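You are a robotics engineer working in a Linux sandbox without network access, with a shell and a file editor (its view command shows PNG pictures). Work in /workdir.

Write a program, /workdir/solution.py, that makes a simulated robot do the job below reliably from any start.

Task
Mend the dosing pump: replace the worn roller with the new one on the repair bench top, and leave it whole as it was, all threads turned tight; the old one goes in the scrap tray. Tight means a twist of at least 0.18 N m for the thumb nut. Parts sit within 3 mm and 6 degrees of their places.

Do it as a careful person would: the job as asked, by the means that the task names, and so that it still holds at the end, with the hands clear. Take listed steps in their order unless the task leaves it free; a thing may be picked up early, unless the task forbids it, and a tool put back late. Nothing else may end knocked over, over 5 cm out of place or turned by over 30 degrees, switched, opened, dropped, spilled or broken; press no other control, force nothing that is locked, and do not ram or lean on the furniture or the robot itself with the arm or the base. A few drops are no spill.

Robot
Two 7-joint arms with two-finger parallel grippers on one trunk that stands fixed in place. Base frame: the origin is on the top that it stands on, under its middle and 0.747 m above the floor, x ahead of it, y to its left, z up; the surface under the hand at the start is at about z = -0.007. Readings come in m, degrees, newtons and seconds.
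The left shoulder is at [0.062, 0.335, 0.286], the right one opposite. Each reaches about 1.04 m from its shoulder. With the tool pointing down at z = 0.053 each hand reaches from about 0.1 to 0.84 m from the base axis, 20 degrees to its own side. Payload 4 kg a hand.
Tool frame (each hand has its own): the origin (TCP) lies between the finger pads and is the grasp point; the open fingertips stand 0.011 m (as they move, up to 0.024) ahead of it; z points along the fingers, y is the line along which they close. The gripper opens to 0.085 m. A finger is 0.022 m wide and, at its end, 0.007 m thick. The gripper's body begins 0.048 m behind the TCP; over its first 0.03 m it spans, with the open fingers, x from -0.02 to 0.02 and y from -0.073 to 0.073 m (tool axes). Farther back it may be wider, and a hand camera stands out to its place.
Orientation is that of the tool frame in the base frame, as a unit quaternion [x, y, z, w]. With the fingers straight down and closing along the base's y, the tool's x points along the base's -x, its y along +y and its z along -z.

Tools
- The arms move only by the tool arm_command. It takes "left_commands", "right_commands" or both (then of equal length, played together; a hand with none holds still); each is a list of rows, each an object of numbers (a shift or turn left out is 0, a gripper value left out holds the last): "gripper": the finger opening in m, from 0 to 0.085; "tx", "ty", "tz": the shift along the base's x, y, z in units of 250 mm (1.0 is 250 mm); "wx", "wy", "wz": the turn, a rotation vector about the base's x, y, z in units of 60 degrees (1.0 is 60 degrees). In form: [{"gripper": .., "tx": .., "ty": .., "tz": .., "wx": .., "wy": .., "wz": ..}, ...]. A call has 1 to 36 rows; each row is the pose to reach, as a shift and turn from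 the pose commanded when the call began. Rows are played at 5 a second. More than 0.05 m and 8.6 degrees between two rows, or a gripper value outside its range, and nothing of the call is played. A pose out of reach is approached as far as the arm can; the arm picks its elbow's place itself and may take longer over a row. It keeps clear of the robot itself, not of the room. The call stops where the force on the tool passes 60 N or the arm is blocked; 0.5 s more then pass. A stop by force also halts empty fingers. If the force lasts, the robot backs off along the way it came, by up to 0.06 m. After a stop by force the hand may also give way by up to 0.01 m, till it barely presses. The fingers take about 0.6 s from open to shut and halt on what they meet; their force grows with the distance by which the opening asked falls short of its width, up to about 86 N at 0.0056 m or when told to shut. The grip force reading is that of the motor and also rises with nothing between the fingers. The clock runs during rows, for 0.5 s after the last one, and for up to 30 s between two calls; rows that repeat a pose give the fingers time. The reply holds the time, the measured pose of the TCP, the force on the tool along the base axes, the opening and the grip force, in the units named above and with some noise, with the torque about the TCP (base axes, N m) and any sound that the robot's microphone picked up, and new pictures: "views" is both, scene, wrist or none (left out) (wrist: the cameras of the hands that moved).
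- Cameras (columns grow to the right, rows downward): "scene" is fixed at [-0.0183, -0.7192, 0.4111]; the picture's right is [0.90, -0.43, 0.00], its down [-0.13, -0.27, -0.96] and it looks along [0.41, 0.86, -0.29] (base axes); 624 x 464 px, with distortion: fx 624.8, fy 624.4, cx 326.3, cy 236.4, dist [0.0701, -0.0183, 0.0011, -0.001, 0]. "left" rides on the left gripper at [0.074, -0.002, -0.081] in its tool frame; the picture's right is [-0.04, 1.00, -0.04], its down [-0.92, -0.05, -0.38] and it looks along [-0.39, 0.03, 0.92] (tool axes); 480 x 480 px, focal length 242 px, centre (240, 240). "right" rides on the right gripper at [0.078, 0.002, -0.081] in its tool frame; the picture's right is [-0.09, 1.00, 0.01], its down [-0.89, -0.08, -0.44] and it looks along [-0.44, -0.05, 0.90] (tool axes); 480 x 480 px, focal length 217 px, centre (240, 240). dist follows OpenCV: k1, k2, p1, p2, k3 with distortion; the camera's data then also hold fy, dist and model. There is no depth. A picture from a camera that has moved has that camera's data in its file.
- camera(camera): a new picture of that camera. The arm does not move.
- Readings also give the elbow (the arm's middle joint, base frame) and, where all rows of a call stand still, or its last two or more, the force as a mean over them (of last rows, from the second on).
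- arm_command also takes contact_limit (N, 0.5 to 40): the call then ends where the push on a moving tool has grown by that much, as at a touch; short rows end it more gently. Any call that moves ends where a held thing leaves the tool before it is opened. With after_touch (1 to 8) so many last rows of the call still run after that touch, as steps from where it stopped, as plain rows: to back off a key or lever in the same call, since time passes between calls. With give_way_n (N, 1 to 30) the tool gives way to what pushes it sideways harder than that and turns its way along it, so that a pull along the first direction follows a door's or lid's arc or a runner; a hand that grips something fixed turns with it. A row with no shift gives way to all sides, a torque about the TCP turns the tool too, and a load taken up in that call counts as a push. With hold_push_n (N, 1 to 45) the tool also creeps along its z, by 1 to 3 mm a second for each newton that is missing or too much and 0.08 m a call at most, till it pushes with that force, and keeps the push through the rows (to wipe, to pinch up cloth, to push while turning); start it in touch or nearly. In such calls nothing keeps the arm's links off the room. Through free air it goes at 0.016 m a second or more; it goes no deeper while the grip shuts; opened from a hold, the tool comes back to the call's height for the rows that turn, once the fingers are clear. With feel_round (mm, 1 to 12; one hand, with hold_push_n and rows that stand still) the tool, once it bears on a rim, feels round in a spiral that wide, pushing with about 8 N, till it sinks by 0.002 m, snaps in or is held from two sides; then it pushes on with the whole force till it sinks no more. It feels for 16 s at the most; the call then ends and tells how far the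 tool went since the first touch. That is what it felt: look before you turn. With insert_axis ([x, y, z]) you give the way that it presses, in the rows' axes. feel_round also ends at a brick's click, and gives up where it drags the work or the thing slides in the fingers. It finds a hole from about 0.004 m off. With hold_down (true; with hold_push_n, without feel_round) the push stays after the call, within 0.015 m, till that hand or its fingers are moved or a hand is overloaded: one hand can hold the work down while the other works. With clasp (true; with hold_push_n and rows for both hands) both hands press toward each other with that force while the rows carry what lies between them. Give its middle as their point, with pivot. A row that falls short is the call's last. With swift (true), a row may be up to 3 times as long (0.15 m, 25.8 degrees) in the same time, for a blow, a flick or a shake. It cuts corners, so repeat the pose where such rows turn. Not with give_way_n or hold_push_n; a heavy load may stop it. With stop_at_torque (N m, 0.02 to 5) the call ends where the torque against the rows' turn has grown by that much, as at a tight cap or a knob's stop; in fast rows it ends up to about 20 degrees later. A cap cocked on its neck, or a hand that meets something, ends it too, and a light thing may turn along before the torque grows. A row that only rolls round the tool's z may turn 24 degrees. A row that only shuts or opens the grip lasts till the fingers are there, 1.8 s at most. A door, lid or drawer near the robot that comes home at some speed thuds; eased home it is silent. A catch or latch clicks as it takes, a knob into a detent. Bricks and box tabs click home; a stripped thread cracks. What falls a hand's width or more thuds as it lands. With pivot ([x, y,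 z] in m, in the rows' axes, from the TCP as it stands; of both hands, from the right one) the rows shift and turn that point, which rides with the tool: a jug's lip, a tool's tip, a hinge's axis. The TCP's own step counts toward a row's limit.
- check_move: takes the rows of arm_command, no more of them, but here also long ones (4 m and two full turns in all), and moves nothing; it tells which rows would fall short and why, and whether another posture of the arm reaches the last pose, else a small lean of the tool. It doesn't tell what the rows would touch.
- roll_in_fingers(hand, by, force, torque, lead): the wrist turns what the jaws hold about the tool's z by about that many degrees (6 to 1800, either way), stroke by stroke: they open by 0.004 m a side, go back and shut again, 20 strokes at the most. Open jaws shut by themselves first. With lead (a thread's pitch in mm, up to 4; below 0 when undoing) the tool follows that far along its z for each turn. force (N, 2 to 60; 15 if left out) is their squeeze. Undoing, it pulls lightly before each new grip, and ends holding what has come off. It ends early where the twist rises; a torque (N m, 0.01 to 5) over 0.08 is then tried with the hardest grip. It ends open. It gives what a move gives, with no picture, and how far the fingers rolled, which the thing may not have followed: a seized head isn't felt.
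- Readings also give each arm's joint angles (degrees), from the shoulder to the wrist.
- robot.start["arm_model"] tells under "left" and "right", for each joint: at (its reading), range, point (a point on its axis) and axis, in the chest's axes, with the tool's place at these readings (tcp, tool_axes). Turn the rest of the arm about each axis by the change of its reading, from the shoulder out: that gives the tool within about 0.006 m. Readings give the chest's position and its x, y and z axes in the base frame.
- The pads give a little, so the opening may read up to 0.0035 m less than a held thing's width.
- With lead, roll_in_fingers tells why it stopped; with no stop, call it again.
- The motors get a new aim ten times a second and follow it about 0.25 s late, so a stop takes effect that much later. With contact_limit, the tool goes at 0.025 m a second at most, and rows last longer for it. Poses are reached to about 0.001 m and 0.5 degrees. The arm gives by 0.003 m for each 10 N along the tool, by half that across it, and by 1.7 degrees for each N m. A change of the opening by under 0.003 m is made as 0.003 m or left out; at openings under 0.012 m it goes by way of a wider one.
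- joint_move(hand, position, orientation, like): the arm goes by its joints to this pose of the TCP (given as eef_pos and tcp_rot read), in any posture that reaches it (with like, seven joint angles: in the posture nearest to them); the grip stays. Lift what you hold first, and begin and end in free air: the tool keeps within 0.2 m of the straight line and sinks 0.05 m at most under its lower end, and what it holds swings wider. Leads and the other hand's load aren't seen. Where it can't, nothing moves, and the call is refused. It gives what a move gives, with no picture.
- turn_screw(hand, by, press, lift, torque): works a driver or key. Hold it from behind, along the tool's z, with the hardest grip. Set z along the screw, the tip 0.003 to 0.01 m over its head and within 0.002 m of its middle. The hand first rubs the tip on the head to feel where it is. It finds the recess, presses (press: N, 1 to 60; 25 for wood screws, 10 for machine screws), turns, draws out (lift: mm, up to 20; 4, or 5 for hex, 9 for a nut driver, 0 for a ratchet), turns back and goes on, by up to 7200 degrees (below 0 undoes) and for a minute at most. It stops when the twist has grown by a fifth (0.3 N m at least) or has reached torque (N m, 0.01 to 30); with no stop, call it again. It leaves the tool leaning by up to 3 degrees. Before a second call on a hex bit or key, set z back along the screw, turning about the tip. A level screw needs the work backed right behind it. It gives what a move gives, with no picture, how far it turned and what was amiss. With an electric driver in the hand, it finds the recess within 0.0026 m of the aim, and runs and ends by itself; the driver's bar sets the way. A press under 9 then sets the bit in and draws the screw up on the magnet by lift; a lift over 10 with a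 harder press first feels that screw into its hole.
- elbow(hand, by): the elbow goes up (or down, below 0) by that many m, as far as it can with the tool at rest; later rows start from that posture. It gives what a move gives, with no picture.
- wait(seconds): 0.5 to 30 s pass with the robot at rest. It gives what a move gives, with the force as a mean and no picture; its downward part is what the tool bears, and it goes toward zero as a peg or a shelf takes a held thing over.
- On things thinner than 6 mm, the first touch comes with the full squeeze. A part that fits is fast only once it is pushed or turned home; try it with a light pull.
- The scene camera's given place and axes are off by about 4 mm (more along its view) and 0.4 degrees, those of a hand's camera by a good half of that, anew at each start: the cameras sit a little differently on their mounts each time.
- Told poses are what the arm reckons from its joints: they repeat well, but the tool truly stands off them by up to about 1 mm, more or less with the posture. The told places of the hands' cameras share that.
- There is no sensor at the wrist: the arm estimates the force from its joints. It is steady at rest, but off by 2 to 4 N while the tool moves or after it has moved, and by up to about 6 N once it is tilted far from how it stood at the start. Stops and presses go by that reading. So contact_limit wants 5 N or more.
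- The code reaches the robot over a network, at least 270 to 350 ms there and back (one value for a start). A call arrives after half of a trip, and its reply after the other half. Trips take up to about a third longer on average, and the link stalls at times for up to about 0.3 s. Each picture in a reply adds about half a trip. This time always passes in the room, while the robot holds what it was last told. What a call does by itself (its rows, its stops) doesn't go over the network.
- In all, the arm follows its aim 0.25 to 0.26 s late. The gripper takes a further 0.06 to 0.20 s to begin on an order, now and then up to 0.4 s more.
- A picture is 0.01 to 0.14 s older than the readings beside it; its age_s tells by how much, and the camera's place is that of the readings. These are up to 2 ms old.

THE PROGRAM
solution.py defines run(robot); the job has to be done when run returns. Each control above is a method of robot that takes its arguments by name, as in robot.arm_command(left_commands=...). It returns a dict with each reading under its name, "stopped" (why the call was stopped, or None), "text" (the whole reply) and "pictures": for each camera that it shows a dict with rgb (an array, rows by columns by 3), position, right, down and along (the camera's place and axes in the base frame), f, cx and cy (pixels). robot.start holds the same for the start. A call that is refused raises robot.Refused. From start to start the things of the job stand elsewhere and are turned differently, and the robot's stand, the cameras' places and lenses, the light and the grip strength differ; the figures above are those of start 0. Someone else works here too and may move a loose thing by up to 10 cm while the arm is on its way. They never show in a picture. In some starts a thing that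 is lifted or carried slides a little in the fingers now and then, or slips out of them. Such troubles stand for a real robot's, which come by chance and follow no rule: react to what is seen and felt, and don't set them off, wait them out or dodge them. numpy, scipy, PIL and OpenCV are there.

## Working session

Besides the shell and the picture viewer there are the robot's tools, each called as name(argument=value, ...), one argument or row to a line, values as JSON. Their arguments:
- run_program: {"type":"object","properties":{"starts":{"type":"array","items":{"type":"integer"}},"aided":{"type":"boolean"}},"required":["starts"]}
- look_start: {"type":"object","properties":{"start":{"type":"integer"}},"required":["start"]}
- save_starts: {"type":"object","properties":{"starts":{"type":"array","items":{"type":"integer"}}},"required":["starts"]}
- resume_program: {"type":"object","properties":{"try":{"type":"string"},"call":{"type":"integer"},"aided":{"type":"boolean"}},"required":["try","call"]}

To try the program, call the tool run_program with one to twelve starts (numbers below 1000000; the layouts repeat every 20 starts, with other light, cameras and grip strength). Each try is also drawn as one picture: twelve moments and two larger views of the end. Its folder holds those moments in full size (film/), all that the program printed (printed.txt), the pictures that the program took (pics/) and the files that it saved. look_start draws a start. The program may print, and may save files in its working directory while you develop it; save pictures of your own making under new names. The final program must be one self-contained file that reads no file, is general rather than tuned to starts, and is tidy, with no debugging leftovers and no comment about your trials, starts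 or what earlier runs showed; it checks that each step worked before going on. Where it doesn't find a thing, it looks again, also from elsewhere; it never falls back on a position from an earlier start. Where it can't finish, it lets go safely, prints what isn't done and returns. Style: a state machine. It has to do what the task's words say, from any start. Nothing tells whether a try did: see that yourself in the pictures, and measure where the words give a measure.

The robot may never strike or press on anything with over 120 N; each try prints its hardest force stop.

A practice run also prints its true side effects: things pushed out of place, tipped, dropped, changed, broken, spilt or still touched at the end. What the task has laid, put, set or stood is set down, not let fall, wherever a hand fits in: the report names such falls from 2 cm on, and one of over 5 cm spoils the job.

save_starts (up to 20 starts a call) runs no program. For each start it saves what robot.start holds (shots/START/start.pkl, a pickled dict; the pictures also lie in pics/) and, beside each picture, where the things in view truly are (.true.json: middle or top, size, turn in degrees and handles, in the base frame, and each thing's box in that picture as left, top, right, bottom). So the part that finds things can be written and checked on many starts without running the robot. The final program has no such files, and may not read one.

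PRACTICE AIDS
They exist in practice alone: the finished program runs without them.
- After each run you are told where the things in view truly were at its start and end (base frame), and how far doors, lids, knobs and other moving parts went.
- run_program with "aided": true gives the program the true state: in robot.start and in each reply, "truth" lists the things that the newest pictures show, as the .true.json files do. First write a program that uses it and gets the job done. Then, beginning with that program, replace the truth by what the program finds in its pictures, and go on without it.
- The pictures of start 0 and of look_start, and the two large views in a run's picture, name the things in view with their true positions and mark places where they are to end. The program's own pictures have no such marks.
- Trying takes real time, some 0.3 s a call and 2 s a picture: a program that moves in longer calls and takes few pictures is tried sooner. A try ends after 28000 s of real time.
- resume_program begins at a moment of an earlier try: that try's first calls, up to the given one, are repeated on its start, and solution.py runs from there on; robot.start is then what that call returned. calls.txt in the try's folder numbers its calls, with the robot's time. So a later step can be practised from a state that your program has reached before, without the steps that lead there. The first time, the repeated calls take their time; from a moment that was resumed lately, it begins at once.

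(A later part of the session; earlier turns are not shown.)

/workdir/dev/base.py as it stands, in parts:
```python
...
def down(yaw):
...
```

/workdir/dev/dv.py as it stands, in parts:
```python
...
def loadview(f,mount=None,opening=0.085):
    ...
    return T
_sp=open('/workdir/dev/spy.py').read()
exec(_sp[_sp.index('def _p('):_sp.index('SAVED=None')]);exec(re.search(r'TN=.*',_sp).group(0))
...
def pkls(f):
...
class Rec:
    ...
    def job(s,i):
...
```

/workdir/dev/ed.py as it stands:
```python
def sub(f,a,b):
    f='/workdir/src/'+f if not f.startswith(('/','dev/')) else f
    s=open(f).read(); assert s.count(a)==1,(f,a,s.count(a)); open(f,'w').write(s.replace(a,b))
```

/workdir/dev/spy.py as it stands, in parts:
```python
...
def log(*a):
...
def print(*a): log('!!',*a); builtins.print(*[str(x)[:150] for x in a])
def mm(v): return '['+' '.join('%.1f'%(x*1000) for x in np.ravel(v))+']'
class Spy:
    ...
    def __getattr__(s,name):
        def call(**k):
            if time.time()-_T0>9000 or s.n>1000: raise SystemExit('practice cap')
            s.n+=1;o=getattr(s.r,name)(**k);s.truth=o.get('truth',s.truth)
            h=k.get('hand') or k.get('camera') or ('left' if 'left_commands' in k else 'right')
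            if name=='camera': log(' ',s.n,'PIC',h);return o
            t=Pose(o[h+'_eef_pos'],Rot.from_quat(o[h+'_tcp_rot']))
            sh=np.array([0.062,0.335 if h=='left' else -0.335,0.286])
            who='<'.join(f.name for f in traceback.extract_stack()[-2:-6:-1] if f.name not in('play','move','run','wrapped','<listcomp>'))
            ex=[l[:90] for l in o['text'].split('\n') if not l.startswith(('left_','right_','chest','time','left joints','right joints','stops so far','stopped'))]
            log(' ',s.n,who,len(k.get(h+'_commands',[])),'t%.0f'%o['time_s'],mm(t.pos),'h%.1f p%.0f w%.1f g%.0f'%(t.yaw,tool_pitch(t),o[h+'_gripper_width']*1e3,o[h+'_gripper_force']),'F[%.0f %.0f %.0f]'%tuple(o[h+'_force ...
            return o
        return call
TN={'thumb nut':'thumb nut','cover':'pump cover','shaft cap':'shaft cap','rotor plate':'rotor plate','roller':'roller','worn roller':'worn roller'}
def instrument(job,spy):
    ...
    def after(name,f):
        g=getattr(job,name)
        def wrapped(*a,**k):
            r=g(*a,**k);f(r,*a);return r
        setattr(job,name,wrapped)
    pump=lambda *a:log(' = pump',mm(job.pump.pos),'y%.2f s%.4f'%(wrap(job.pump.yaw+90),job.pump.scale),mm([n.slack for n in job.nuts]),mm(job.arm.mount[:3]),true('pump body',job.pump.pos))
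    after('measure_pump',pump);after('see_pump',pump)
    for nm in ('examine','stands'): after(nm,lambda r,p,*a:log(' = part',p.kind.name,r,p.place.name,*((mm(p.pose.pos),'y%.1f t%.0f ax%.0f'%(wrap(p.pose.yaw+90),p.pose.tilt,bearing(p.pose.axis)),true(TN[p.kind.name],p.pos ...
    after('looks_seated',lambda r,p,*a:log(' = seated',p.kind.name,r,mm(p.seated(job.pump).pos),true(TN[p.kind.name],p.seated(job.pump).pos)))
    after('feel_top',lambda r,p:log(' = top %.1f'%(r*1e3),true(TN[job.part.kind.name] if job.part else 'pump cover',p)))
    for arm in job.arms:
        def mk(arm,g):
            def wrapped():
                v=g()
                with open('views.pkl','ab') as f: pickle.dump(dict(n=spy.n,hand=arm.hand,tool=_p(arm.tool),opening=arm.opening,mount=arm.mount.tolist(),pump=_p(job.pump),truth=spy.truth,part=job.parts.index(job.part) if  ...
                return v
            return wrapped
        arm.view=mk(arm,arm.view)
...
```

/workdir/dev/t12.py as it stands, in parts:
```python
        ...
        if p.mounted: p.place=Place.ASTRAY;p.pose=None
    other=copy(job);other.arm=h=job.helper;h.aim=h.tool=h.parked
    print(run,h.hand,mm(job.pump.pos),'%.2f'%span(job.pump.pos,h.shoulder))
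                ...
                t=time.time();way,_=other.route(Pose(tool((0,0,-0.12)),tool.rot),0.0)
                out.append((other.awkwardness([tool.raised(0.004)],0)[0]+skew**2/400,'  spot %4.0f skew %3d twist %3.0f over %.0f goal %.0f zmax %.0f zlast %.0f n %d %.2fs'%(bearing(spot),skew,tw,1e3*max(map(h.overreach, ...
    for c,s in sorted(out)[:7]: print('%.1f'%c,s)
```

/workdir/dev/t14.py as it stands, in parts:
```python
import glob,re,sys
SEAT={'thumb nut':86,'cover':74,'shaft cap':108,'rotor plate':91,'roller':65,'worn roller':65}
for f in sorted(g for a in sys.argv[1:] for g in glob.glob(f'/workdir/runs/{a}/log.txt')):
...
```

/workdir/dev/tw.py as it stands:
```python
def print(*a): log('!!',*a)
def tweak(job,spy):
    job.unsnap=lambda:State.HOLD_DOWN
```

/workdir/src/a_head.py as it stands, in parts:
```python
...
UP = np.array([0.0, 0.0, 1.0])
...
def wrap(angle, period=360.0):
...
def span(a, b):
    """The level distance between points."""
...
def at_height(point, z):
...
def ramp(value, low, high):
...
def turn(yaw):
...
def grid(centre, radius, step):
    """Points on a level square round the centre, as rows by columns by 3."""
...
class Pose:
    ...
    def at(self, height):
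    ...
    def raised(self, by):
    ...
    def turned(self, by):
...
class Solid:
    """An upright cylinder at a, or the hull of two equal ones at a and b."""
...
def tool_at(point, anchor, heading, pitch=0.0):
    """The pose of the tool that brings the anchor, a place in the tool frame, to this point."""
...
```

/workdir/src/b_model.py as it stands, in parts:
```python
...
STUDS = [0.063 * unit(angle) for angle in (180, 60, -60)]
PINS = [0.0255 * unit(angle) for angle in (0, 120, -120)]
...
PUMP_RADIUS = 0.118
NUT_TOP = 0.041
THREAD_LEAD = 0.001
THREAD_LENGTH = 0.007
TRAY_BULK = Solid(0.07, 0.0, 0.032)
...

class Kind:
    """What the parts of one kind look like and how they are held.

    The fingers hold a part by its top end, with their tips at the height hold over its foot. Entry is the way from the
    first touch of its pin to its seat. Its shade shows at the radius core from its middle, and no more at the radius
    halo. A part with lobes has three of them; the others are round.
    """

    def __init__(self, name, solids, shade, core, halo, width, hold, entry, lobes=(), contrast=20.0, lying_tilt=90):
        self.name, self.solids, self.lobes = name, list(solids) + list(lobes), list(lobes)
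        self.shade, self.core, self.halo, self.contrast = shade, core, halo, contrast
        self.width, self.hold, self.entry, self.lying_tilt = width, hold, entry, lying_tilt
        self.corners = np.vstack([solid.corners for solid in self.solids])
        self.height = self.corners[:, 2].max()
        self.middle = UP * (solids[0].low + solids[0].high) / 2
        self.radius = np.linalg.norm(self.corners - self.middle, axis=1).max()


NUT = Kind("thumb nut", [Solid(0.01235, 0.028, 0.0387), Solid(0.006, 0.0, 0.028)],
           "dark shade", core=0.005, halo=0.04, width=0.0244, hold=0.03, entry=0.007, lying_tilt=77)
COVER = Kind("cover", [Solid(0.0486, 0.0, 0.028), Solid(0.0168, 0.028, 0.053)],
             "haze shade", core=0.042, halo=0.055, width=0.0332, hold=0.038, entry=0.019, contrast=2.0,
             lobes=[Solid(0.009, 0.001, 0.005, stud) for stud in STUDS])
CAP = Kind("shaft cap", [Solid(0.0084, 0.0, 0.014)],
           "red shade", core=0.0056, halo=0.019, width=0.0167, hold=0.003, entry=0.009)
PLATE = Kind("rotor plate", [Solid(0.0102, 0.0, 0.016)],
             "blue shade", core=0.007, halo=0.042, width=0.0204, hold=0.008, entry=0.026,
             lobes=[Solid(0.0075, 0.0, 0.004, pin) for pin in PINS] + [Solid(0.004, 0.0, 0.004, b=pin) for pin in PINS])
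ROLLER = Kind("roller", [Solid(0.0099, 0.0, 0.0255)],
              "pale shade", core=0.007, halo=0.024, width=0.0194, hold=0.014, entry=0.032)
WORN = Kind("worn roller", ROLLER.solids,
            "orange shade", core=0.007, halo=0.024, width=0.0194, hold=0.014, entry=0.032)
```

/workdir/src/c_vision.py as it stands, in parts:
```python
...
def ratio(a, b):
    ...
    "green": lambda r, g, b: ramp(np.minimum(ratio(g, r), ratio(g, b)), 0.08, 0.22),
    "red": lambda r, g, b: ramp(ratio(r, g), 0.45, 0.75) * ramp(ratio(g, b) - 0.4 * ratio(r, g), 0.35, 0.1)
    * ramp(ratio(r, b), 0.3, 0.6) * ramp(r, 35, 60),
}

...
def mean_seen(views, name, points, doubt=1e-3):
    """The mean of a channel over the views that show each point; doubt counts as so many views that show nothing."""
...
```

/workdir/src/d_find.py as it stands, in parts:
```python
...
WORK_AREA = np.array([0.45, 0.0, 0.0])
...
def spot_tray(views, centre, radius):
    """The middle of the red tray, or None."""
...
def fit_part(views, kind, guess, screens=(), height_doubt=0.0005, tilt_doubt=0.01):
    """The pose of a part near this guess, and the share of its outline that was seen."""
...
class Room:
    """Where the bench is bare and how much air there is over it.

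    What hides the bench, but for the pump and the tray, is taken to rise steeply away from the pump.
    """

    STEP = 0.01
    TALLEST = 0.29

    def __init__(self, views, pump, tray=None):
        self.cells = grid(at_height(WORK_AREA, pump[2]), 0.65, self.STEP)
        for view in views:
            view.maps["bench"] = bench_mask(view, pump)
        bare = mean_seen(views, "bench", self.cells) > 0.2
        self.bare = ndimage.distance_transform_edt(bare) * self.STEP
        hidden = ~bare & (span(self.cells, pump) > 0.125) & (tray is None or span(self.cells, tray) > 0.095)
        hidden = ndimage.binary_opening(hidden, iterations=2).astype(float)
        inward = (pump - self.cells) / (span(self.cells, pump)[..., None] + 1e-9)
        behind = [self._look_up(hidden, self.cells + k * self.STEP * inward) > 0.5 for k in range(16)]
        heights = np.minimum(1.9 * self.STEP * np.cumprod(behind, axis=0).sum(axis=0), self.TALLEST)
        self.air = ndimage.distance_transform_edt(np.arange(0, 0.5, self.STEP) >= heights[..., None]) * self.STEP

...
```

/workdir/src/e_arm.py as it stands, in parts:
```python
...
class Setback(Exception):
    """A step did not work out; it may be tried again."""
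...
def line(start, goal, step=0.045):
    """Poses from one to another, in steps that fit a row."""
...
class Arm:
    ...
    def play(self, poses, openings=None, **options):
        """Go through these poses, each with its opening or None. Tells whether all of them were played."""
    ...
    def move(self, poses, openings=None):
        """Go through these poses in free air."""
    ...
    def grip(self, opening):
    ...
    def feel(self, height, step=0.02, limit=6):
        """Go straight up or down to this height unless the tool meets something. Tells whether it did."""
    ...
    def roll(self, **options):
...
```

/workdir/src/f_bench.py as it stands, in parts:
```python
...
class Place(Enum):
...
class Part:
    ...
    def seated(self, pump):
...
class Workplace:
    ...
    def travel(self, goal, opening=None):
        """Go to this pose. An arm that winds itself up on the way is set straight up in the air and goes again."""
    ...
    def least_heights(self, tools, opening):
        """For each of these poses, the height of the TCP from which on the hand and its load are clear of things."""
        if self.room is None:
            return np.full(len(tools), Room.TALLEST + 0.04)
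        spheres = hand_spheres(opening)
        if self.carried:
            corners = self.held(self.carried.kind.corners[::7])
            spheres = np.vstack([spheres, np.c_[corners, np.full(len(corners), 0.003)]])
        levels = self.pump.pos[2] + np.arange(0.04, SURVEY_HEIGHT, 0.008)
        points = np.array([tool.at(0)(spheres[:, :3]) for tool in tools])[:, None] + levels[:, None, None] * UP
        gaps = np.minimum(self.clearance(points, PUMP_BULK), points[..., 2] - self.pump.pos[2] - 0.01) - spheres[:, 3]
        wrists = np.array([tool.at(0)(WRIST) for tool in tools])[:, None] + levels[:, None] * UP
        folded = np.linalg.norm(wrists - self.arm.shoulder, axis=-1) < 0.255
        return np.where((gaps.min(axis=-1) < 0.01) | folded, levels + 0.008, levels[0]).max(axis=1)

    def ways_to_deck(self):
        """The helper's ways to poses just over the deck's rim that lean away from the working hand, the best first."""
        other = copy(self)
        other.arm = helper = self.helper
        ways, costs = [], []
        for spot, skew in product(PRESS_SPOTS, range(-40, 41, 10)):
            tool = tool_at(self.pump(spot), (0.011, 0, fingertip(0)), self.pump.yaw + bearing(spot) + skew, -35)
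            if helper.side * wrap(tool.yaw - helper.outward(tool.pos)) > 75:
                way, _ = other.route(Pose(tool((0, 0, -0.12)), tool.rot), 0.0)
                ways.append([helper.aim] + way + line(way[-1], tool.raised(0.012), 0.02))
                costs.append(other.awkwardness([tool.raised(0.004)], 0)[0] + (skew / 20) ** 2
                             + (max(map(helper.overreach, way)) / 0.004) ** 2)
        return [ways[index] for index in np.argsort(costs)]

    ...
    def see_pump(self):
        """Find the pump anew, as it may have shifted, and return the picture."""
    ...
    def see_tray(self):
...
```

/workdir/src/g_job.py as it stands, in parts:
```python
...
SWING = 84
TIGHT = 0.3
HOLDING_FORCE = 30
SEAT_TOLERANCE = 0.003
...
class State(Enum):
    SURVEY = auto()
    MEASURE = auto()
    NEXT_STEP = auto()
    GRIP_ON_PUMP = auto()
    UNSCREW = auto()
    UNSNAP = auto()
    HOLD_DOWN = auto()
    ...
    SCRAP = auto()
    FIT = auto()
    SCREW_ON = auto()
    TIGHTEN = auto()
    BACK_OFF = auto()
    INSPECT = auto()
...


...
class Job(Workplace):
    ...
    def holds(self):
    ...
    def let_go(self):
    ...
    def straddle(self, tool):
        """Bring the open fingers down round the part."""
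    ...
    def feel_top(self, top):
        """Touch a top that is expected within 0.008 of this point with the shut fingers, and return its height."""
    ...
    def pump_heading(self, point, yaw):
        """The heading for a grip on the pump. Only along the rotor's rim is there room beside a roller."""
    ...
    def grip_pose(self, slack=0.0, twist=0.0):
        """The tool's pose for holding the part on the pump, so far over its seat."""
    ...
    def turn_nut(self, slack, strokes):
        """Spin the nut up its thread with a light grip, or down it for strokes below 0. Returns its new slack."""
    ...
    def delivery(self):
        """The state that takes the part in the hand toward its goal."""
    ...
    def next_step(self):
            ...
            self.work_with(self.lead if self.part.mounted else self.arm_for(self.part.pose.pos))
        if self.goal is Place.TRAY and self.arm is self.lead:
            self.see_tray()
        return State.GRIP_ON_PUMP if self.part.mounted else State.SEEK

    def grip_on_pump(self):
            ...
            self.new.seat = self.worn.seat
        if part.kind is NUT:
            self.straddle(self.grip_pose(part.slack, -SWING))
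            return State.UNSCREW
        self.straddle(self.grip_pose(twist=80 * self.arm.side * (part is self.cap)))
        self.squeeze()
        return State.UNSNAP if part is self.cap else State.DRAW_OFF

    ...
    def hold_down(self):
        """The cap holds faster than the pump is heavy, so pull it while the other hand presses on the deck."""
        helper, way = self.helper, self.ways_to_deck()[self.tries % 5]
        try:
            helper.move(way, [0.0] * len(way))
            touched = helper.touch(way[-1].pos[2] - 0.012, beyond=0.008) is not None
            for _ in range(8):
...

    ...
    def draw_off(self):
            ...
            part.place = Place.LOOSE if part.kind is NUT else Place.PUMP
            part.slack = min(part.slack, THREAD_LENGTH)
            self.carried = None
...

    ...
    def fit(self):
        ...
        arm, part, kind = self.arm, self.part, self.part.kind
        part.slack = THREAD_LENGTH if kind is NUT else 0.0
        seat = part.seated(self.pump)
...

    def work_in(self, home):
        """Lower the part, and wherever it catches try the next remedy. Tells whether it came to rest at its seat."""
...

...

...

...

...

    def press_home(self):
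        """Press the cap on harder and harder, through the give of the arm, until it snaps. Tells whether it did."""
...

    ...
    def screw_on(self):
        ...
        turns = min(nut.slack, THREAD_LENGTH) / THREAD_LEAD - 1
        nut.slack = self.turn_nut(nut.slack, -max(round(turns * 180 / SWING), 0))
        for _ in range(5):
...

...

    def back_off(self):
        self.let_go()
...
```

```bash
cd /workdir && cat > /tmp/e.py <<'E'
exec(open('/workdir/dev/ed.py').read())
sub('c_vision.py','''    "red": lambda r, g, b: ramp(ratio(r, g), 0.45, 0.75) * ramp(ratio(g, b) - 0.4 * ratio(r, g), 0.35, 0.1)
    * ramp(ratio(r, b), 0.3, 0.6) * ramp(r, 35, 60),
''','''    "red": lambda r, g, b: (ramp(ratio(r, g), 0.45, 0.75) * ramp(ratio(r, b), 0.3, 0.6) * ramp(r, 35, 60)
                            * ramp((g - b) / np.maximum(r - b, 1), 0.32, 0.24)),
''')
sub('d_find.py','TALLEST = 0.29','TALLEST = 0.32')
sub('d_find.py','for k in range(16)]','for k in range(17)]')
sub('f_bench.py','Room.TALLEST + 0.04','Room.TALLEST + 0.01')
sub('b_model.py','NUT_TOP = 0.041\n','')
sub('b_model.py','THREAD_LENGTH = 0.007','THREAD_LENGTH = 0.0055')
s=open('src/b_model.py').read()
s=s[:s.index('class Kind:')]+'''class Kind:
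    """What the parts of one kind look like and how they are held.

    The fingers hold a part by its top end, with their tips at the height hold over its foot. Entry is the way from the
    first touch of its pin to where it rests, and proud the way from there to its seat. Top is the point at which the
    shut fingers meet the resting part or its pin. Its shade shows at the radius core from its middle, and no more at
    the radius halo. A part with lobes has three of them; the others are round.
    """

    def __init__(self, name, solids, shade, core, halo, width, hold, entry, top,
                 proud=0.0, lobes=(), contrast=20.0, lying_tilt=90):
        self.name, self.solids, self.lobes = name, list(solids) + list(lobes), list(lobes)
        self.shade, self.core, self.halo, self.contrast = shade, core, halo, contrast
        self.width, self.hold, self.lying_tilt = width, hold, lying_tilt
        self.entry, self.top, self.proud = entry, top, proud
        self.corners = np.vstack([solid.corners for solid in self.solids])
        self.height = self.corners[:, 2].max()
        self.middle = UP * (solids[0].low + solids[0].high) / 2
        self.radius = np.linalg.norm(self.corners - self.middle, axis=1).max()


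NUT = Kind("thumb nut", [Solid(0.01235, 0.028, 0.0387), Solid(0.006, 0.0, 0.028)], "dark shade", core=0.005, halo=0.04,
           width=0.0244, hold=0.03, entry=0.007, top=0.041 * UP, proud=THREAD_LENGTH, lying_tilt=77)
COVER = Kind("cover", [Solid(0.0486, 0.0, 0.028), Solid(0.0168, 0.028, 0.053)], "haze shade", core=0.042, halo=0.055,
             width=0.0332, hold=0.038, entry=0.019, top=0.053 * UP, contrast=2.0,
             lobes=[Solid(0.009, 0.001, 0.005, stud) for stud in STUDS])
CAP = Kind("shaft cap", [Solid(0.0084, 0.0, 0.014)], "red shade", core=0.0056, halo=0.019,
           width=0.0167, hold=0.003, entry=0.008, top=0.014 * UP, proud=0.001)
PLATE = Kind("rotor plate", [Solid(0.0102, 0.0, 0.016)], "blue shade", core=0.007, halo=0.042,
             width=0.0204, hold=0.008, entry=0.026, top=1.1 * PINS[0] + 0.006 * UP,
             lobes=[Solid(0.0075, 0.0, 0.004, pin) for pin in PINS] + [Solid(0.004, 0.0, 0.004, b=pin) for pin in PINS])
ROLLER = Kind("new roller", [Solid(0.0099, 0.0, 0.0255)], "pale shade", core=0.007, halo=0.024,
              width=0.0194, hold=0.014, entry=0.032, top=0.032 * UP)
WORN = Kind("worn roller", ROLLER.solids, "orange shade", core=0.007, halo=0.024,
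            width=0.0194, hold=0.014, entry=0.032, top=0.032 * UP)


'''
open('src/b_model.py','w').write(s)
sub('dev/spy.py',"'roller':'roller'","'new roller':'roller'")
sub('dev/t14.py',"'roller':65","'roller':65,'new roller':65")
sub('g_job.py','''    FIT = auto()
''','''    FIT = auto()
    CHECK_SEAT = auto()
    PRESS_HOME = auto()
''')
sub('g_job.py','''        if self.goal is Place.TRAY and self.arm is self.lead:
            self.see_tray()
''','''        if self.arm is self.lead and self.tries and not self.part.mounted:
            self.see_pump()
        if self.arm is self.lead and self.goal is Place.TRAY:
            self.see_tray()
''')
sub('g_job.py','''        if part.kind is NUT:
            self.straddle(self.grip_pose(part.slack, -SWING))
            return State.UNSCREW
        self.straddle(self.grip_pose(twist=80 * self.arm.side * (part is self.cap)))
''','''        if part.kind is NUT:
            self.straddle(self.grip_pose(part.slack, -SWING))
            return State.UNSCREW
        self.straddle(self.grip_pose(part.slack, 80 * self.arm.side * (part is self.cap)))
''')
sub('g_job.py','''        helper, way = self.helper, self.ways_to_deck()[self.tries % 5]
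        try:
            helper.move(way, [0.0] * len(way))
''','''        helper = self.helper
        helper.grip(0.0)
        way = self.ways_to_deck()[self.tries % 5]
        try:
            helper.move(way)
''')
sub('g_job.py','part.slack = min(part.slack, THREAD_LENGTH)','part.slack = min(part.slack, part.kind.proud)')
s=open('src/g_job.py').read()
a=s.index('        part.slack = THREAD_LENGTH if kind is NUT else 0.0');b=s.index('    def work_in')
s=s[:a]+'''        part.slack = kind.proud
        seat = part.seated(self.pump)
        yaw = arm.aim.yaw + seat.yaw - (arm.aim * self.held).yaw if kind.lobes else None
        home = tool_at(seat.pos, self.held.pos, self.pump_heading(seat.pos, yaw))
        above = home.raised(kind.entry * seat.scale + 0.006)
        self.travel(above)
        self.delivery()
        arm.heard = ""
        if arm.feel(above.pos[2]) or not self.work_in(home) or not self.holds():
            arm.feel(above.pos[2] + 0.01, limit=30)
            raise Setback("the %s does not go onto its seat" % kind.name)
        part.place, part.pose = Place.LOOSE, seat
        self.let_go()
        return State.CHECK_SEAT

'''+s[b:]
a=s.index('    def press_home');b=s.index('        nut.slack = self.turn_nut(nut.slack, -max')
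s=s[:a]+'''    def check_seat(self):
        """The part may have slid in the fingers, so see and feel whether it really is down."""
        part, view = self.part, self.see_pump()
        seat = part.seated(self.pump)
        pose, support = fit_part([view], part.kind, seat)
        if part is not self.cover and (support < 0.45 or span(pose.pos, seat.pos) > SEAT_TOLERANCE):
            part.place = Place.ASTRAY
            raise Setback("the %s is not seen on its seat" % part.kind.name)
        top = seat(part.kind.top)
        part.slack += (self.feel_top(top) - top[2]) / seat.scale
        if part.slack > part.kind.proud + SEAT_TOLERANCE:
            raise Setback("the %s stands too high" % part.kind.name)
        if part.kind.proud:
            return State.SCREW_ON if part.kind is NUT else State.PRESS_HOME
        part.place, part.slack = Place.PUMP, 0.0
        return State.NEXT_STEP

    def press_home(self):
        """Press on the cap with the shut fingers, harder and harder through the give of the arm, until it snaps."""
        def snapped():
            return arm.heard.rfind("snap") > arm.heard.rfind("pop")

        arm, start = self.arm, self.arm.aim
        arm.feel(start.pos[2] - 0.03, 0.004)
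        floor = arm.tool.pos[2] - 0.004
        while not snapped() and arm.push < 48 and arm.tool.pos[2] > floor:
            if not arm.play(line(arm.aim, arm.aim.raised(-min(0.005, (54 - arm.push) / 3300)), 0.002)):
                break
        arm.play(line(arm.aim, start, 0.006))
        if not snapped():
            raise Setback("the shaft cap does not snap on")
        self.cap.place, self.cap.slack = Place.PUMP, 0.0
        self.see_pump()
        return State.NEXT_STEP

    def screw_on(self):
        """Spin the nut down all but its last turn, then roll it in the fingers until the twist rises."""
        arm, nut = self.arm, self.part
        self.straddle(self.grip_pose(nut.slack, SWING))
        turns = nut.slack / THREAD_LEAD - 1
'''+s[b:]
open('src/g_job.py','w').write(s)
s=open('dev/spy.py').read()
s=''.join(l for l in s.splitlines(True) if "after('looks_seated'" not in l)
s=s.replace("log(' = top %.1f'%(r*1e3)","log(' = top %.1f (%+.1f)'%(r*1e3,(r-p[2])*1e3)")
open('dev/spy.py','w').write(s)
E
python3 /tmp/e.py; sed -i 's/h.aim=h.tool=h.parked/h.aim=h.tool=h.parked;h.opening=0/; s/sorted(out)\[:7\]/sorted(out)[:3]/; s/+skew\*\*2\/400,/+skew**2\/400+(max(map(h.overreach,way))\/0.004)**2,/' dev/t12.py; python3 dev/t12.py 023_start25 023_start26 023_start27 023_start29 023_start31 023_start35 022_start56 022_start48 022_start43 2>&1 | head -50
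cat > dev/t15.py <<'E'
exec(open('/workdir/dev/dv.py').read())
for r in sorted(glob.glob('/workdir/runs/*/states.pkl')):
    run=r.split('/')[3];S=pkls(r)
    if not S or S[0]['n']>60: continue
    fs=[f for f in sorted(glob.glob(f'/workdir/runs/{run}/pics/*.png')) if '/000_' not in f][:6]
    V=[loadview(f) for f in fs];c=at_height(WORK_AREA,S[0]['pump'][0][2])
    places=grid(c,0.6,0.005);red=mean_seen(V,'red',places+0.02*UP,doubt=0.3)>0.5
    lab,n=ndimage.label(ndimage.binary_opening(ndimage.binary_fill_holes(red),iterations=3))
    t=spot_tray(V,c,0.6)
    print(run,mm(t-S[0]['tray']) if t is not None else None,np.bincount(lab.ravel())[1:]*0.25)
E
python3 dev/t15.py
```

```text
023_start25 right [536.7 54.6 -2.3] 0.61
5.0   spot -135 skew -30 twist  95 over 0 goal 0 zmax 318 zlast 188 n 31 0.05s
6.0   spot  135 skew  30 twist 129 over 0 goal 0 zmax 318 zlast 188 n 28 0.04s
7.0   spot -135 skew -40 twist 105 over 0 goal 0 zmax 318 zlast 188 n 31 0.05s
023_start26 right [535.1 12.6 -3.8] 0.59
3.5   spot -135 skew -20 twist  86 over 0 goal 0 zmax 316 zlast 186 n 30 0.05s
6.5   spot -135 skew -30 twist  96 over 0 goal 0 zmax 316 zlast 186 n 29 0.05s
11.4   spot -135 skew -40 twist 106 over 0 goal 0 zmax 316 zlast 284 n 27 0.05s
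023_start27 right [502.5 -11.4 -3.9] 0.55
3.4   spot -135 skew -20 twist  85 over 0 goal 0 zmax 316 zlast 179 n 29 0.05s
6.7   spot -135 skew -30 twist  95 over 0 goal 0 zmax 316 zlast 228 n 27 0.05s
9.7   spot -135 skew -40 twist 105 over 0 goal 0 zmax 316 zlast 252 n 26 0.05s
023_start29 right [555.2 26.3 -6.4] 0.61
2.5   spot -135 skew   0 twist  86 over 0 goal 0 zmax 314 zlast 179 n 30 0.05s
3.0   spot -135 skew -10 twist  96 over 0 goal 0 zmax 314 zlast 179 n 30 0.05s
4.0   spot -135 skew -20 twist 106 over 0 goal 0 zmax 314 zlast 179 n 29 0.05s
023_start31 right [525.5 95.9 -0.8] 0.63
7.6   spot -135 skew -30 twist 103 over 0 goal 0 zmax 319 zlast 239 n 31 0.05s
8.4   spot  135 skew  40 twist 128 over 0 goal 0 zmax 319 zlast 231 n 28 0.05s
9.0   spot  135 skew  30 twist 138 over 0 goal 0 zmax 319 zlast 223 n 28 0.05s
023_start35 left [495.5 -96.7 -4.2] 0.61
2.9   spot  135 skew  10 twist  91 over 0 goal 0 zmax 316 zlast 183 n 32 0.05s
3.9   spot  135 skew  20 twist 101 over 0 goal 0 zmax 316 zlast 183 n 31 0.05s
5.4   spot  135 skew  30 twist 111 over 0 goal 0 zmax 316 zlast 183 n 31 0.05s
022_start56 left [414.9 -99.0 -9.4] 0.56
3.2   spot  135 skew -10 twist  85 over 0 goal 0 zmax 319 zlast 174 n 32 0.05s
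3.4   spot  135 skew -20 twist  75 over 0 goal 0 zmax 319 zlast 174 n 32 0.05s
6.7   spot  135 skew   0 twist  95 over 0 goal 0 zmax 319 zlast 174 n 29 0.05s
022_start48 left [479.1 -13.6 -4.9] 0.54
3.9   spot  135 skew  10 twist  79 over 0 goal 0 zmax 323 zlast 219 n 28 0.05s
7.5   spot  135 skew  20 twist  89 over 0 goal 0 zmax 323 zlast 259 n 27 0.05s
11.2   spot  135 skew  30 twist  99 over 0 goal 0 zmax 323 zlast 275 n 27 0.04s
022_start43 left [302.7 -102.4 -10.1] 0.50
3.1   spot -135 skew -10 twist 100 over 0 goal 0 zmax 262 zlast 176 n 28 0.05s
3.2   spot -135 skew   0 twist 110 over 0 goal 0 zmax 230 zlast 176 n 26 0.05s
3.6   spot -135 skew -20 twist  90 over 0 goal 0 zmax 270 zlast 176 n 28 0.05s
012_start24 [-1.5 0.7 -5.6] [115.5]
012_start36 [-3.8 0.5 -9.9] [118.5]
013_start40 [0.2 2.5 -5.8] [112.75]
013_start41 [1.7 -0.5 -6.2] [ 61.   114.25]
014_start48 [-0.3 -0.1 -4.4] [130.25]
014_start54 [-0.4 0.6 -1.0] [ 12.   121.25]
016_start51 [-7.5 -1.7 6.1] [128.5]
016_start59 [-1.2 1.0 -3.2] [114.5   11.25]
017_start42 [1.9 0.3 -2.2] [ 16.25 124.25]
017_start44 [-2.2 4.2 -8.0] [121.]
022_start43 [1.3 4.2 -5.9] [121.]
022_start48 [-0.8 -1.1 -5.5] [130.]
022_start51 [-4.9 -2.5 2.2] [127.75]
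022_start56 [-4.0 0.7 -7.3] [117.25]
023_start25 [-2.3 -1.9 3.2] [125.25]
023_start26 [3.8 -0.4 -3.6] [122.25]
023_start27 [-3.7 -0.8 1.8] [118.25]
023_start29 [1.0 0.5 -3.1] [126.75]
023_start31 [0.8 -0.7 -3.8] [127.75]
023_start35 [-2.1 1.4 -3.0] [124.5]
```

```bash
cd /workdir && grep -c "CHECK_SEAT" src/g_job.py && grep -n "TALLEST" src/*.py | cut -c1-140 && python3 - <<'E'
exec(open('/workdir/dev/ed.py').read())
s=open('dev/t12.py').read()
if 'hh=' not in s:
    sub('dev/t12.py',"    other=copy(job)","    hh=(job.room.air==0).sum(-1);hh=np.where(hh==29,32,hh);job.room.air=ndimage.distance_transform_edt(np.arange(50)>=hh[...,None])*0.01\n    other=copy(job)")
E
python3 dev/t12.py 023_start25 023_start26 023_start27 023_start29 023_start31 023_start35 022_start56 022_start48 2>&1 | head -40
```

```text
2
src/d_find.py:131:    TALLEST = 0.32
src/d_find.py:143:        heights = np.minimum(1.9 * self.STEP * np.cumprod(behind, axis=0).sum(axis=0), self.TALLEST)
src/f_bench.py:139:            return np.full(len(tools), Room.TALLEST + 0.01)
023_start25 right [536.7 54.6 -2.3] 0.61
5.0   spot -135 skew -30 twist  95 over 0 goal 0 zmax 342 zlast 188 n 31 0.05s
6.0   spot  135 skew  30 twist 129 over 0 goal 0 zmax 342 zlast 188 n 28 0.04s
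7.0   spot -135 skew -40 twist 105 over 0 goal 0 zmax 342 zlast 188 n 31 0.05s
023_start26 right [535.1 12.6 -3.8] 0.59
3.5   spot -135 skew -20 twist  86 over 0 goal 0 zmax 348 zlast 186 n 31 0.05s
6.5   spot -135 skew -30 twist  96 over 0 goal 0 zmax 348 zlast 186 n 30 0.04s
12.1   spot -135 skew -40 twist 106 over 0 goal 0 zmax 348 zlast 308 n 27 0.04s
023_start27 right [502.5 -11.4 -3.9] 0.55
3.4   spot -135 skew -20 twist  85 over 0 goal 0 zmax 340 zlast 179 n 29 0.04s
6.7   spot -135 skew -30 twist  95 over 0 goal 0 zmax 340 zlast 228 n 27 0.04s
9.8   spot -135 skew -40 twist 105 over 0 goal 0 zmax 340 zlast 284 n 26 0.04s
023_start29 right [555.2 26.3 -6.4] 0.61
3.0   spot -135 skew -10 twist  96 over 0 goal 0 zmax 346 zlast 179 n 29 0.04s
4.0   spot -135 skew -20 twist 106 over 0 goal 0 zmax 346 zlast 179 n 29 0.04s
4.9   spot -135 skew   0 twist  86 over 6 goal 0 zmax 346 zlast 179 n 30 0.05s
023_start31 right [525.5 95.9 -0.8] 0.63
7.6   spot -135 skew -30 twist 103 over 0 goal 0 zmax 351 zlast 239 n 31 0.05s
8.4   spot  135 skew  40 twist 128 over 0 goal 0 zmax 351 zlast 231 n 28 0.04s
9.0   spot  135 skew  30 twist 138 over 0 goal 0 zmax 351 zlast 223 n 28 0.04s
023_start35 left [495.5 -96.7 -4.2] 0.61
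2.9   spot  135 skew  10 twist  91 over 0 goal 0 zmax 348 zlast 183 n 32 0.05s
3.9   spot  135 skew  20 twist 101 over 0 goal 0 zmax 348 zlast 183 n 31 0.05s
5.4   spot  135 skew  30 twist 111 over 0 goal 0 zmax 348 zlast 183 n 31 0.05s
022_start56 left [414.9 -99.0 -9.4] 0.56
3.2   spot  135 skew -10 twist  85 over 0 goal 0 zmax 351 zlast 174 n 31 0.05s
3.4   spot  135 skew -20 twist  75 over 0 goal 0 zmax 351 zlast 174 n 33 0.05s
6.7   spot  135 skew   0 twist  95 over 0 goal 0 zmax 351 zlast 174 n 30 0.04s
022_start48 left [479.1 -13.6 -4.9] 0.54
4.9   spot  135 skew  10 twist  79 over 4 goal 0 zmax 347 zlast 219 n 29 0.04s
7.5   spot  135 skew  20 twist  89 over 0 goal 0 zmax 347 zlast 291 n 27 0.04s
12.0   spot  135 skew  30 twist  99 over 0 goal 0 zmax 347 zlast 299 n 27 0.04s
```

```bash
cd /workdir && awk '/# SCREW_ON/{c=1} c' runs/023_start25/log.txt | grep -E "^ = pump|roll<|tighten [0-9][0-9]|turn_nut" | sed -E 's/ q[-0-9,]+ e[-0-9]+//' | cut -c1-190 | head -40
```

```text
  309 turn_nut<screw_on 36 t897 [556.6 153.8 144.7] h64.1 p-0 w34.6 g0 F[3 -1 3] T-0.01 
  310 turn_nut<screw_on 36 t908 [556.5 153.7 143.6] h64.1 p0 w34.6 g0 F[-0 0 3] T0.17 
  311 turn_nut<screw_on 36 t920 [555.9 153.1 142.6] h63.9 p-0 w34.6 g0 F[0 -0 2] T0.06 
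  312 turn_nut<screw_on 36 t932 [556.5 154.0 141.6] h63.8 p0 w34.6 g0 F[-0 -1 1] T0.05 
  313 turn_nut<screw_on 36 t943 [556.2 153.2 140.5] h64.0 p-0 w33.9 g0 F[0 0 2] T-0.01 
  314 turn_nut<screw_on 36 t954 [556.5 153.4 139.8] h63.9 p-0 w33.9 g0 F[2 1 2] T0.04 
  316 roll<screw_on 0 t985 [556.7 154.4 139.8] h-51.2 p-0 w37.8 g0 F[1 -1 1] T0.12 the twist at the wrist rose to the torque asked for fingers rolled: 345.0 strokes: 4
  319 tighten 10 t991 [556.5 154.7 139.0] h-26.5 p0 w26.2 g87 F[2 0 1] T0.01 stopped in row 5 (left hand): the torque grew by the amount asked; the commanded pose is now the measured one
 = pump [513.3 101.5 -2.3] y-159.74 s1.0747 [0.0 0.0 0.0] [-1.7 -2.9 0.3] | true [513.0 103.0] y-159.0 t0 z[-0.001, 0.124]
 = pump [513.5 101.6 -2.3] y-159.79 s1.0747 [0.0 7.0 0.0] [-1.7 -2.9 0.3] | true [513.0 103.0] y-159.0 t0 z[-0.001, 0.124]
  343 turn_nut<screw_on 36 t1044 [447.0 112.6 145.1] h54.1 p-0 w33.9 g0 F[1 -0 1] T0.09 
  344 turn_nut<screw_on 36 t1056 [446.8 112.8 143.8] h54.3 p-0 w34.6 g0 F[1 1 1] T0.06 
  345 turn_nut<screw_on 36 t1067 [447.3 112.6 142.5] h54.1 p0 w34.6 g0 F[2 1 3] T-0.03 
  346 turn_nut<screw_on 36 t1079 [446.5 112.8 141.5] h54.1 p-0 w34.6 g0 F[1 -2 3] T0.06 
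  347 turn_nut<screw_on 36 t1091 [446.2 113.0 140.7] h54.3 p-0 w34.6 g0 F[0 -1 3] T0.09 
  348 turn_nut<screw_on 36 t1102 [446.5 112.8 139.5] h54.3 p-0 w34.6 g0 F[1 2 2] T0.06 
  350 roll<screw_on 0 t1143 [445.2 113.2 139.7] h-62.5 p0 w38.7 g0 F[2 0 1] T0.05 the twist at the wrist rose to the torque asked for fingers rolled: 339.0 strokes: 5
  353 tighten 10 t1149 [446.9 113.8 138.3] h-49.5 p-1 w25.9 g87 F[4 3 2] T0.55 
  357 tighten 10 t1156 [446.8 113.5 138.9] h-38.0 p-0 w25.9 g87 F[0 0 4] T-0.13 stopped in row 6 (left hand): the torque grew by the amount asked; the commanded pose is now the measured one
 = pump [499.4 77.7 -2.3] y174.95 s1.0747 [0.0 0.0 0.0] [-1.7 -2.9 0.3] | true [500.0 80.0] y175.0 t0 z[-0.001, 0.124]
 = pump [499.0 77.7 -2.3] y174.92 s1.0747 [7.0 0.0 0.0] [-1.7 -2.9 0.3] | true [500.0 80.0] y175.0 t0 z[-0.001, 0.124]
  387 turn_nut<screw_on 36 t1225 [493.0 10.2 145.0] h46.9 p-0 w33.9 g0 F[-0 -2 2] T-0.05 
  388 turn_nut<screw_on 36 t1236 [492.8 10.2 143.2] h47.0 p-0 w33.9 g0 F[1 0 1] T0.05 
  389 turn_nut<screw_on 36 t1247 [492.9 10.4 142.9] h47.1 p-0 w33.9 g0 F[2 -1 -1] T0.00 
  390 turn_nut<screw_on 36 t1259 [493.2 9.5 141.6] h47.3 p0 w33.9 g0 F[-0 -1 0] T0.04 
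  391 turn_nut<screw_on 36 t1270 [492.8 9.7 140.4] h46.8 p-0 w33.9 g0 F[2 1 2] T0.05 
  392 turn_nut<screw_on 36 t1282 [492.9 9.9 139.6] h47.3 p-0 w33.9 g0 F[1 -0 2] T0.12 
  394 roll<screw_on 0 t1325 [494.7 16.4 139.2] h-89.1 p0 w37.8 g0 F[1 1 1] T-0.02 the twist at the wrist rose to the torque asked for fingers rolled: 410.0 strokes: 6
  397 tighten 10 t1332 [492.0 9.9 140.4] h-53.1 p-0 w25.9 g87 F[3 -1 5] T-0.07 stopped in row 10 (left hand): the torque grew by the amount asked; the commanded pose is now the measured one
 = pump [553.3 30.1 -2.3] y101.50 s1.0747 [0.0 0.0 0.0] [-1.7 -2.9 0.3] | true [555.0 31.0] y102.0 t0 z[-0.001, 0.124]
 = pump [553.3 29.9 -3.5] y101.55 s1.0841 [-0.4 -0.4 -0.3] [-2.0 -2.0 -0.5] | true [555.0 31.0] y102.0 t0 z[-0.001, 0.124]
```

```bash
cd /workdir && cat > /tmp/e.py <<'E'
exec(open('/workdir/dev/ed.py').read())
s=open('src/g_job.py').read()
a=s.index('    def screw_on');b=s.index('    def back_off')
s=s[:a]+'''    def screw_on(self):
        """Spin the nut down all but its last turn."""
        nut = self.part
        self.straddle(self.grip_pose(nut.slack, SWING))
        turns = nut.slack / THREAD_LEAD - 1
        nut.slack = self.turn_nut(nut.slack, -max(round(turns * 180 / SWING), 0))
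        return State.TIGHTEN

    def tighten(self):
        """Roll the nut in the fingers until it is snug, then turn it tight with a new grip."""
        arm, nut = self.arm, self.part
        for torque in [SNUG] * 5 + [TIGHT] * 3:
            arm.move(line(arm.aim, self.grip_pose(nut.slack, SWING)))
            arm.roll(by=900, lead=1000 * THREAD_LEAD, torque=torque)
            nut.slack = 0.0
            if "twist" in arm.stopped and self.turns_tight():
                nut.place = Place.PUMP
                self.let_go()
                self.see_pump()
                return State.NEXT_STEP
            arm.grip(self.width + 0.008)
        raise Setback("the thumb nut does not come tight")

    def turns_tight(self):
        """Whether the twist grows enough in a short turn. A push down keeps the pump from turning along."""
        arm = self.arm
        arm.move(line(arm.aim, self.grip_pose()))
        arm.grip(0.0)
        height = arm.aim.pos[2]
        arm.play(line(arm.aim, arm.aim.raised(-0.005), 0.002))
        arm.play([arm.aim.turned(-angle) for angle in range(2, 32, 2)], stop_at_torque=TIGHT)
        tight = "torque" in arm.stopped and self.holds()
        if not arm.stopped:
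            arm.play(line(arm.aim, arm.aim.at(height), 0.002))
        return tight

'''+s[b:]
s=s.replace('TIGHT = 0.3\n','SNUG, TIGHT = 0.2, 0.3  # N m; tight is well over what is asked, as the reading of the twist is noisy\n')
open('src/g_job.py','w').write(s)
sub('dev/spy.py',"            log(' ',s.n,who,","""            if 'tight' in who:
                nn=[x for x in s.truth if x['name']=='thumb nut' and span(x['centre'],t.pos)<0.02];pp=[x for x in s.truth if x['name']=='pump body']
                if nn and pp: ex=['NUT%.0f PUMP%.0f'%(wrap(nn[0]['yaw']-pp[0]['yaw']),pp[0]['yaw'])]+ex
            log(' ',s.n,who,""")
E
python3 /tmp/e.py; python3 build.py dev/tw.py
```

```text
1684 lines
```

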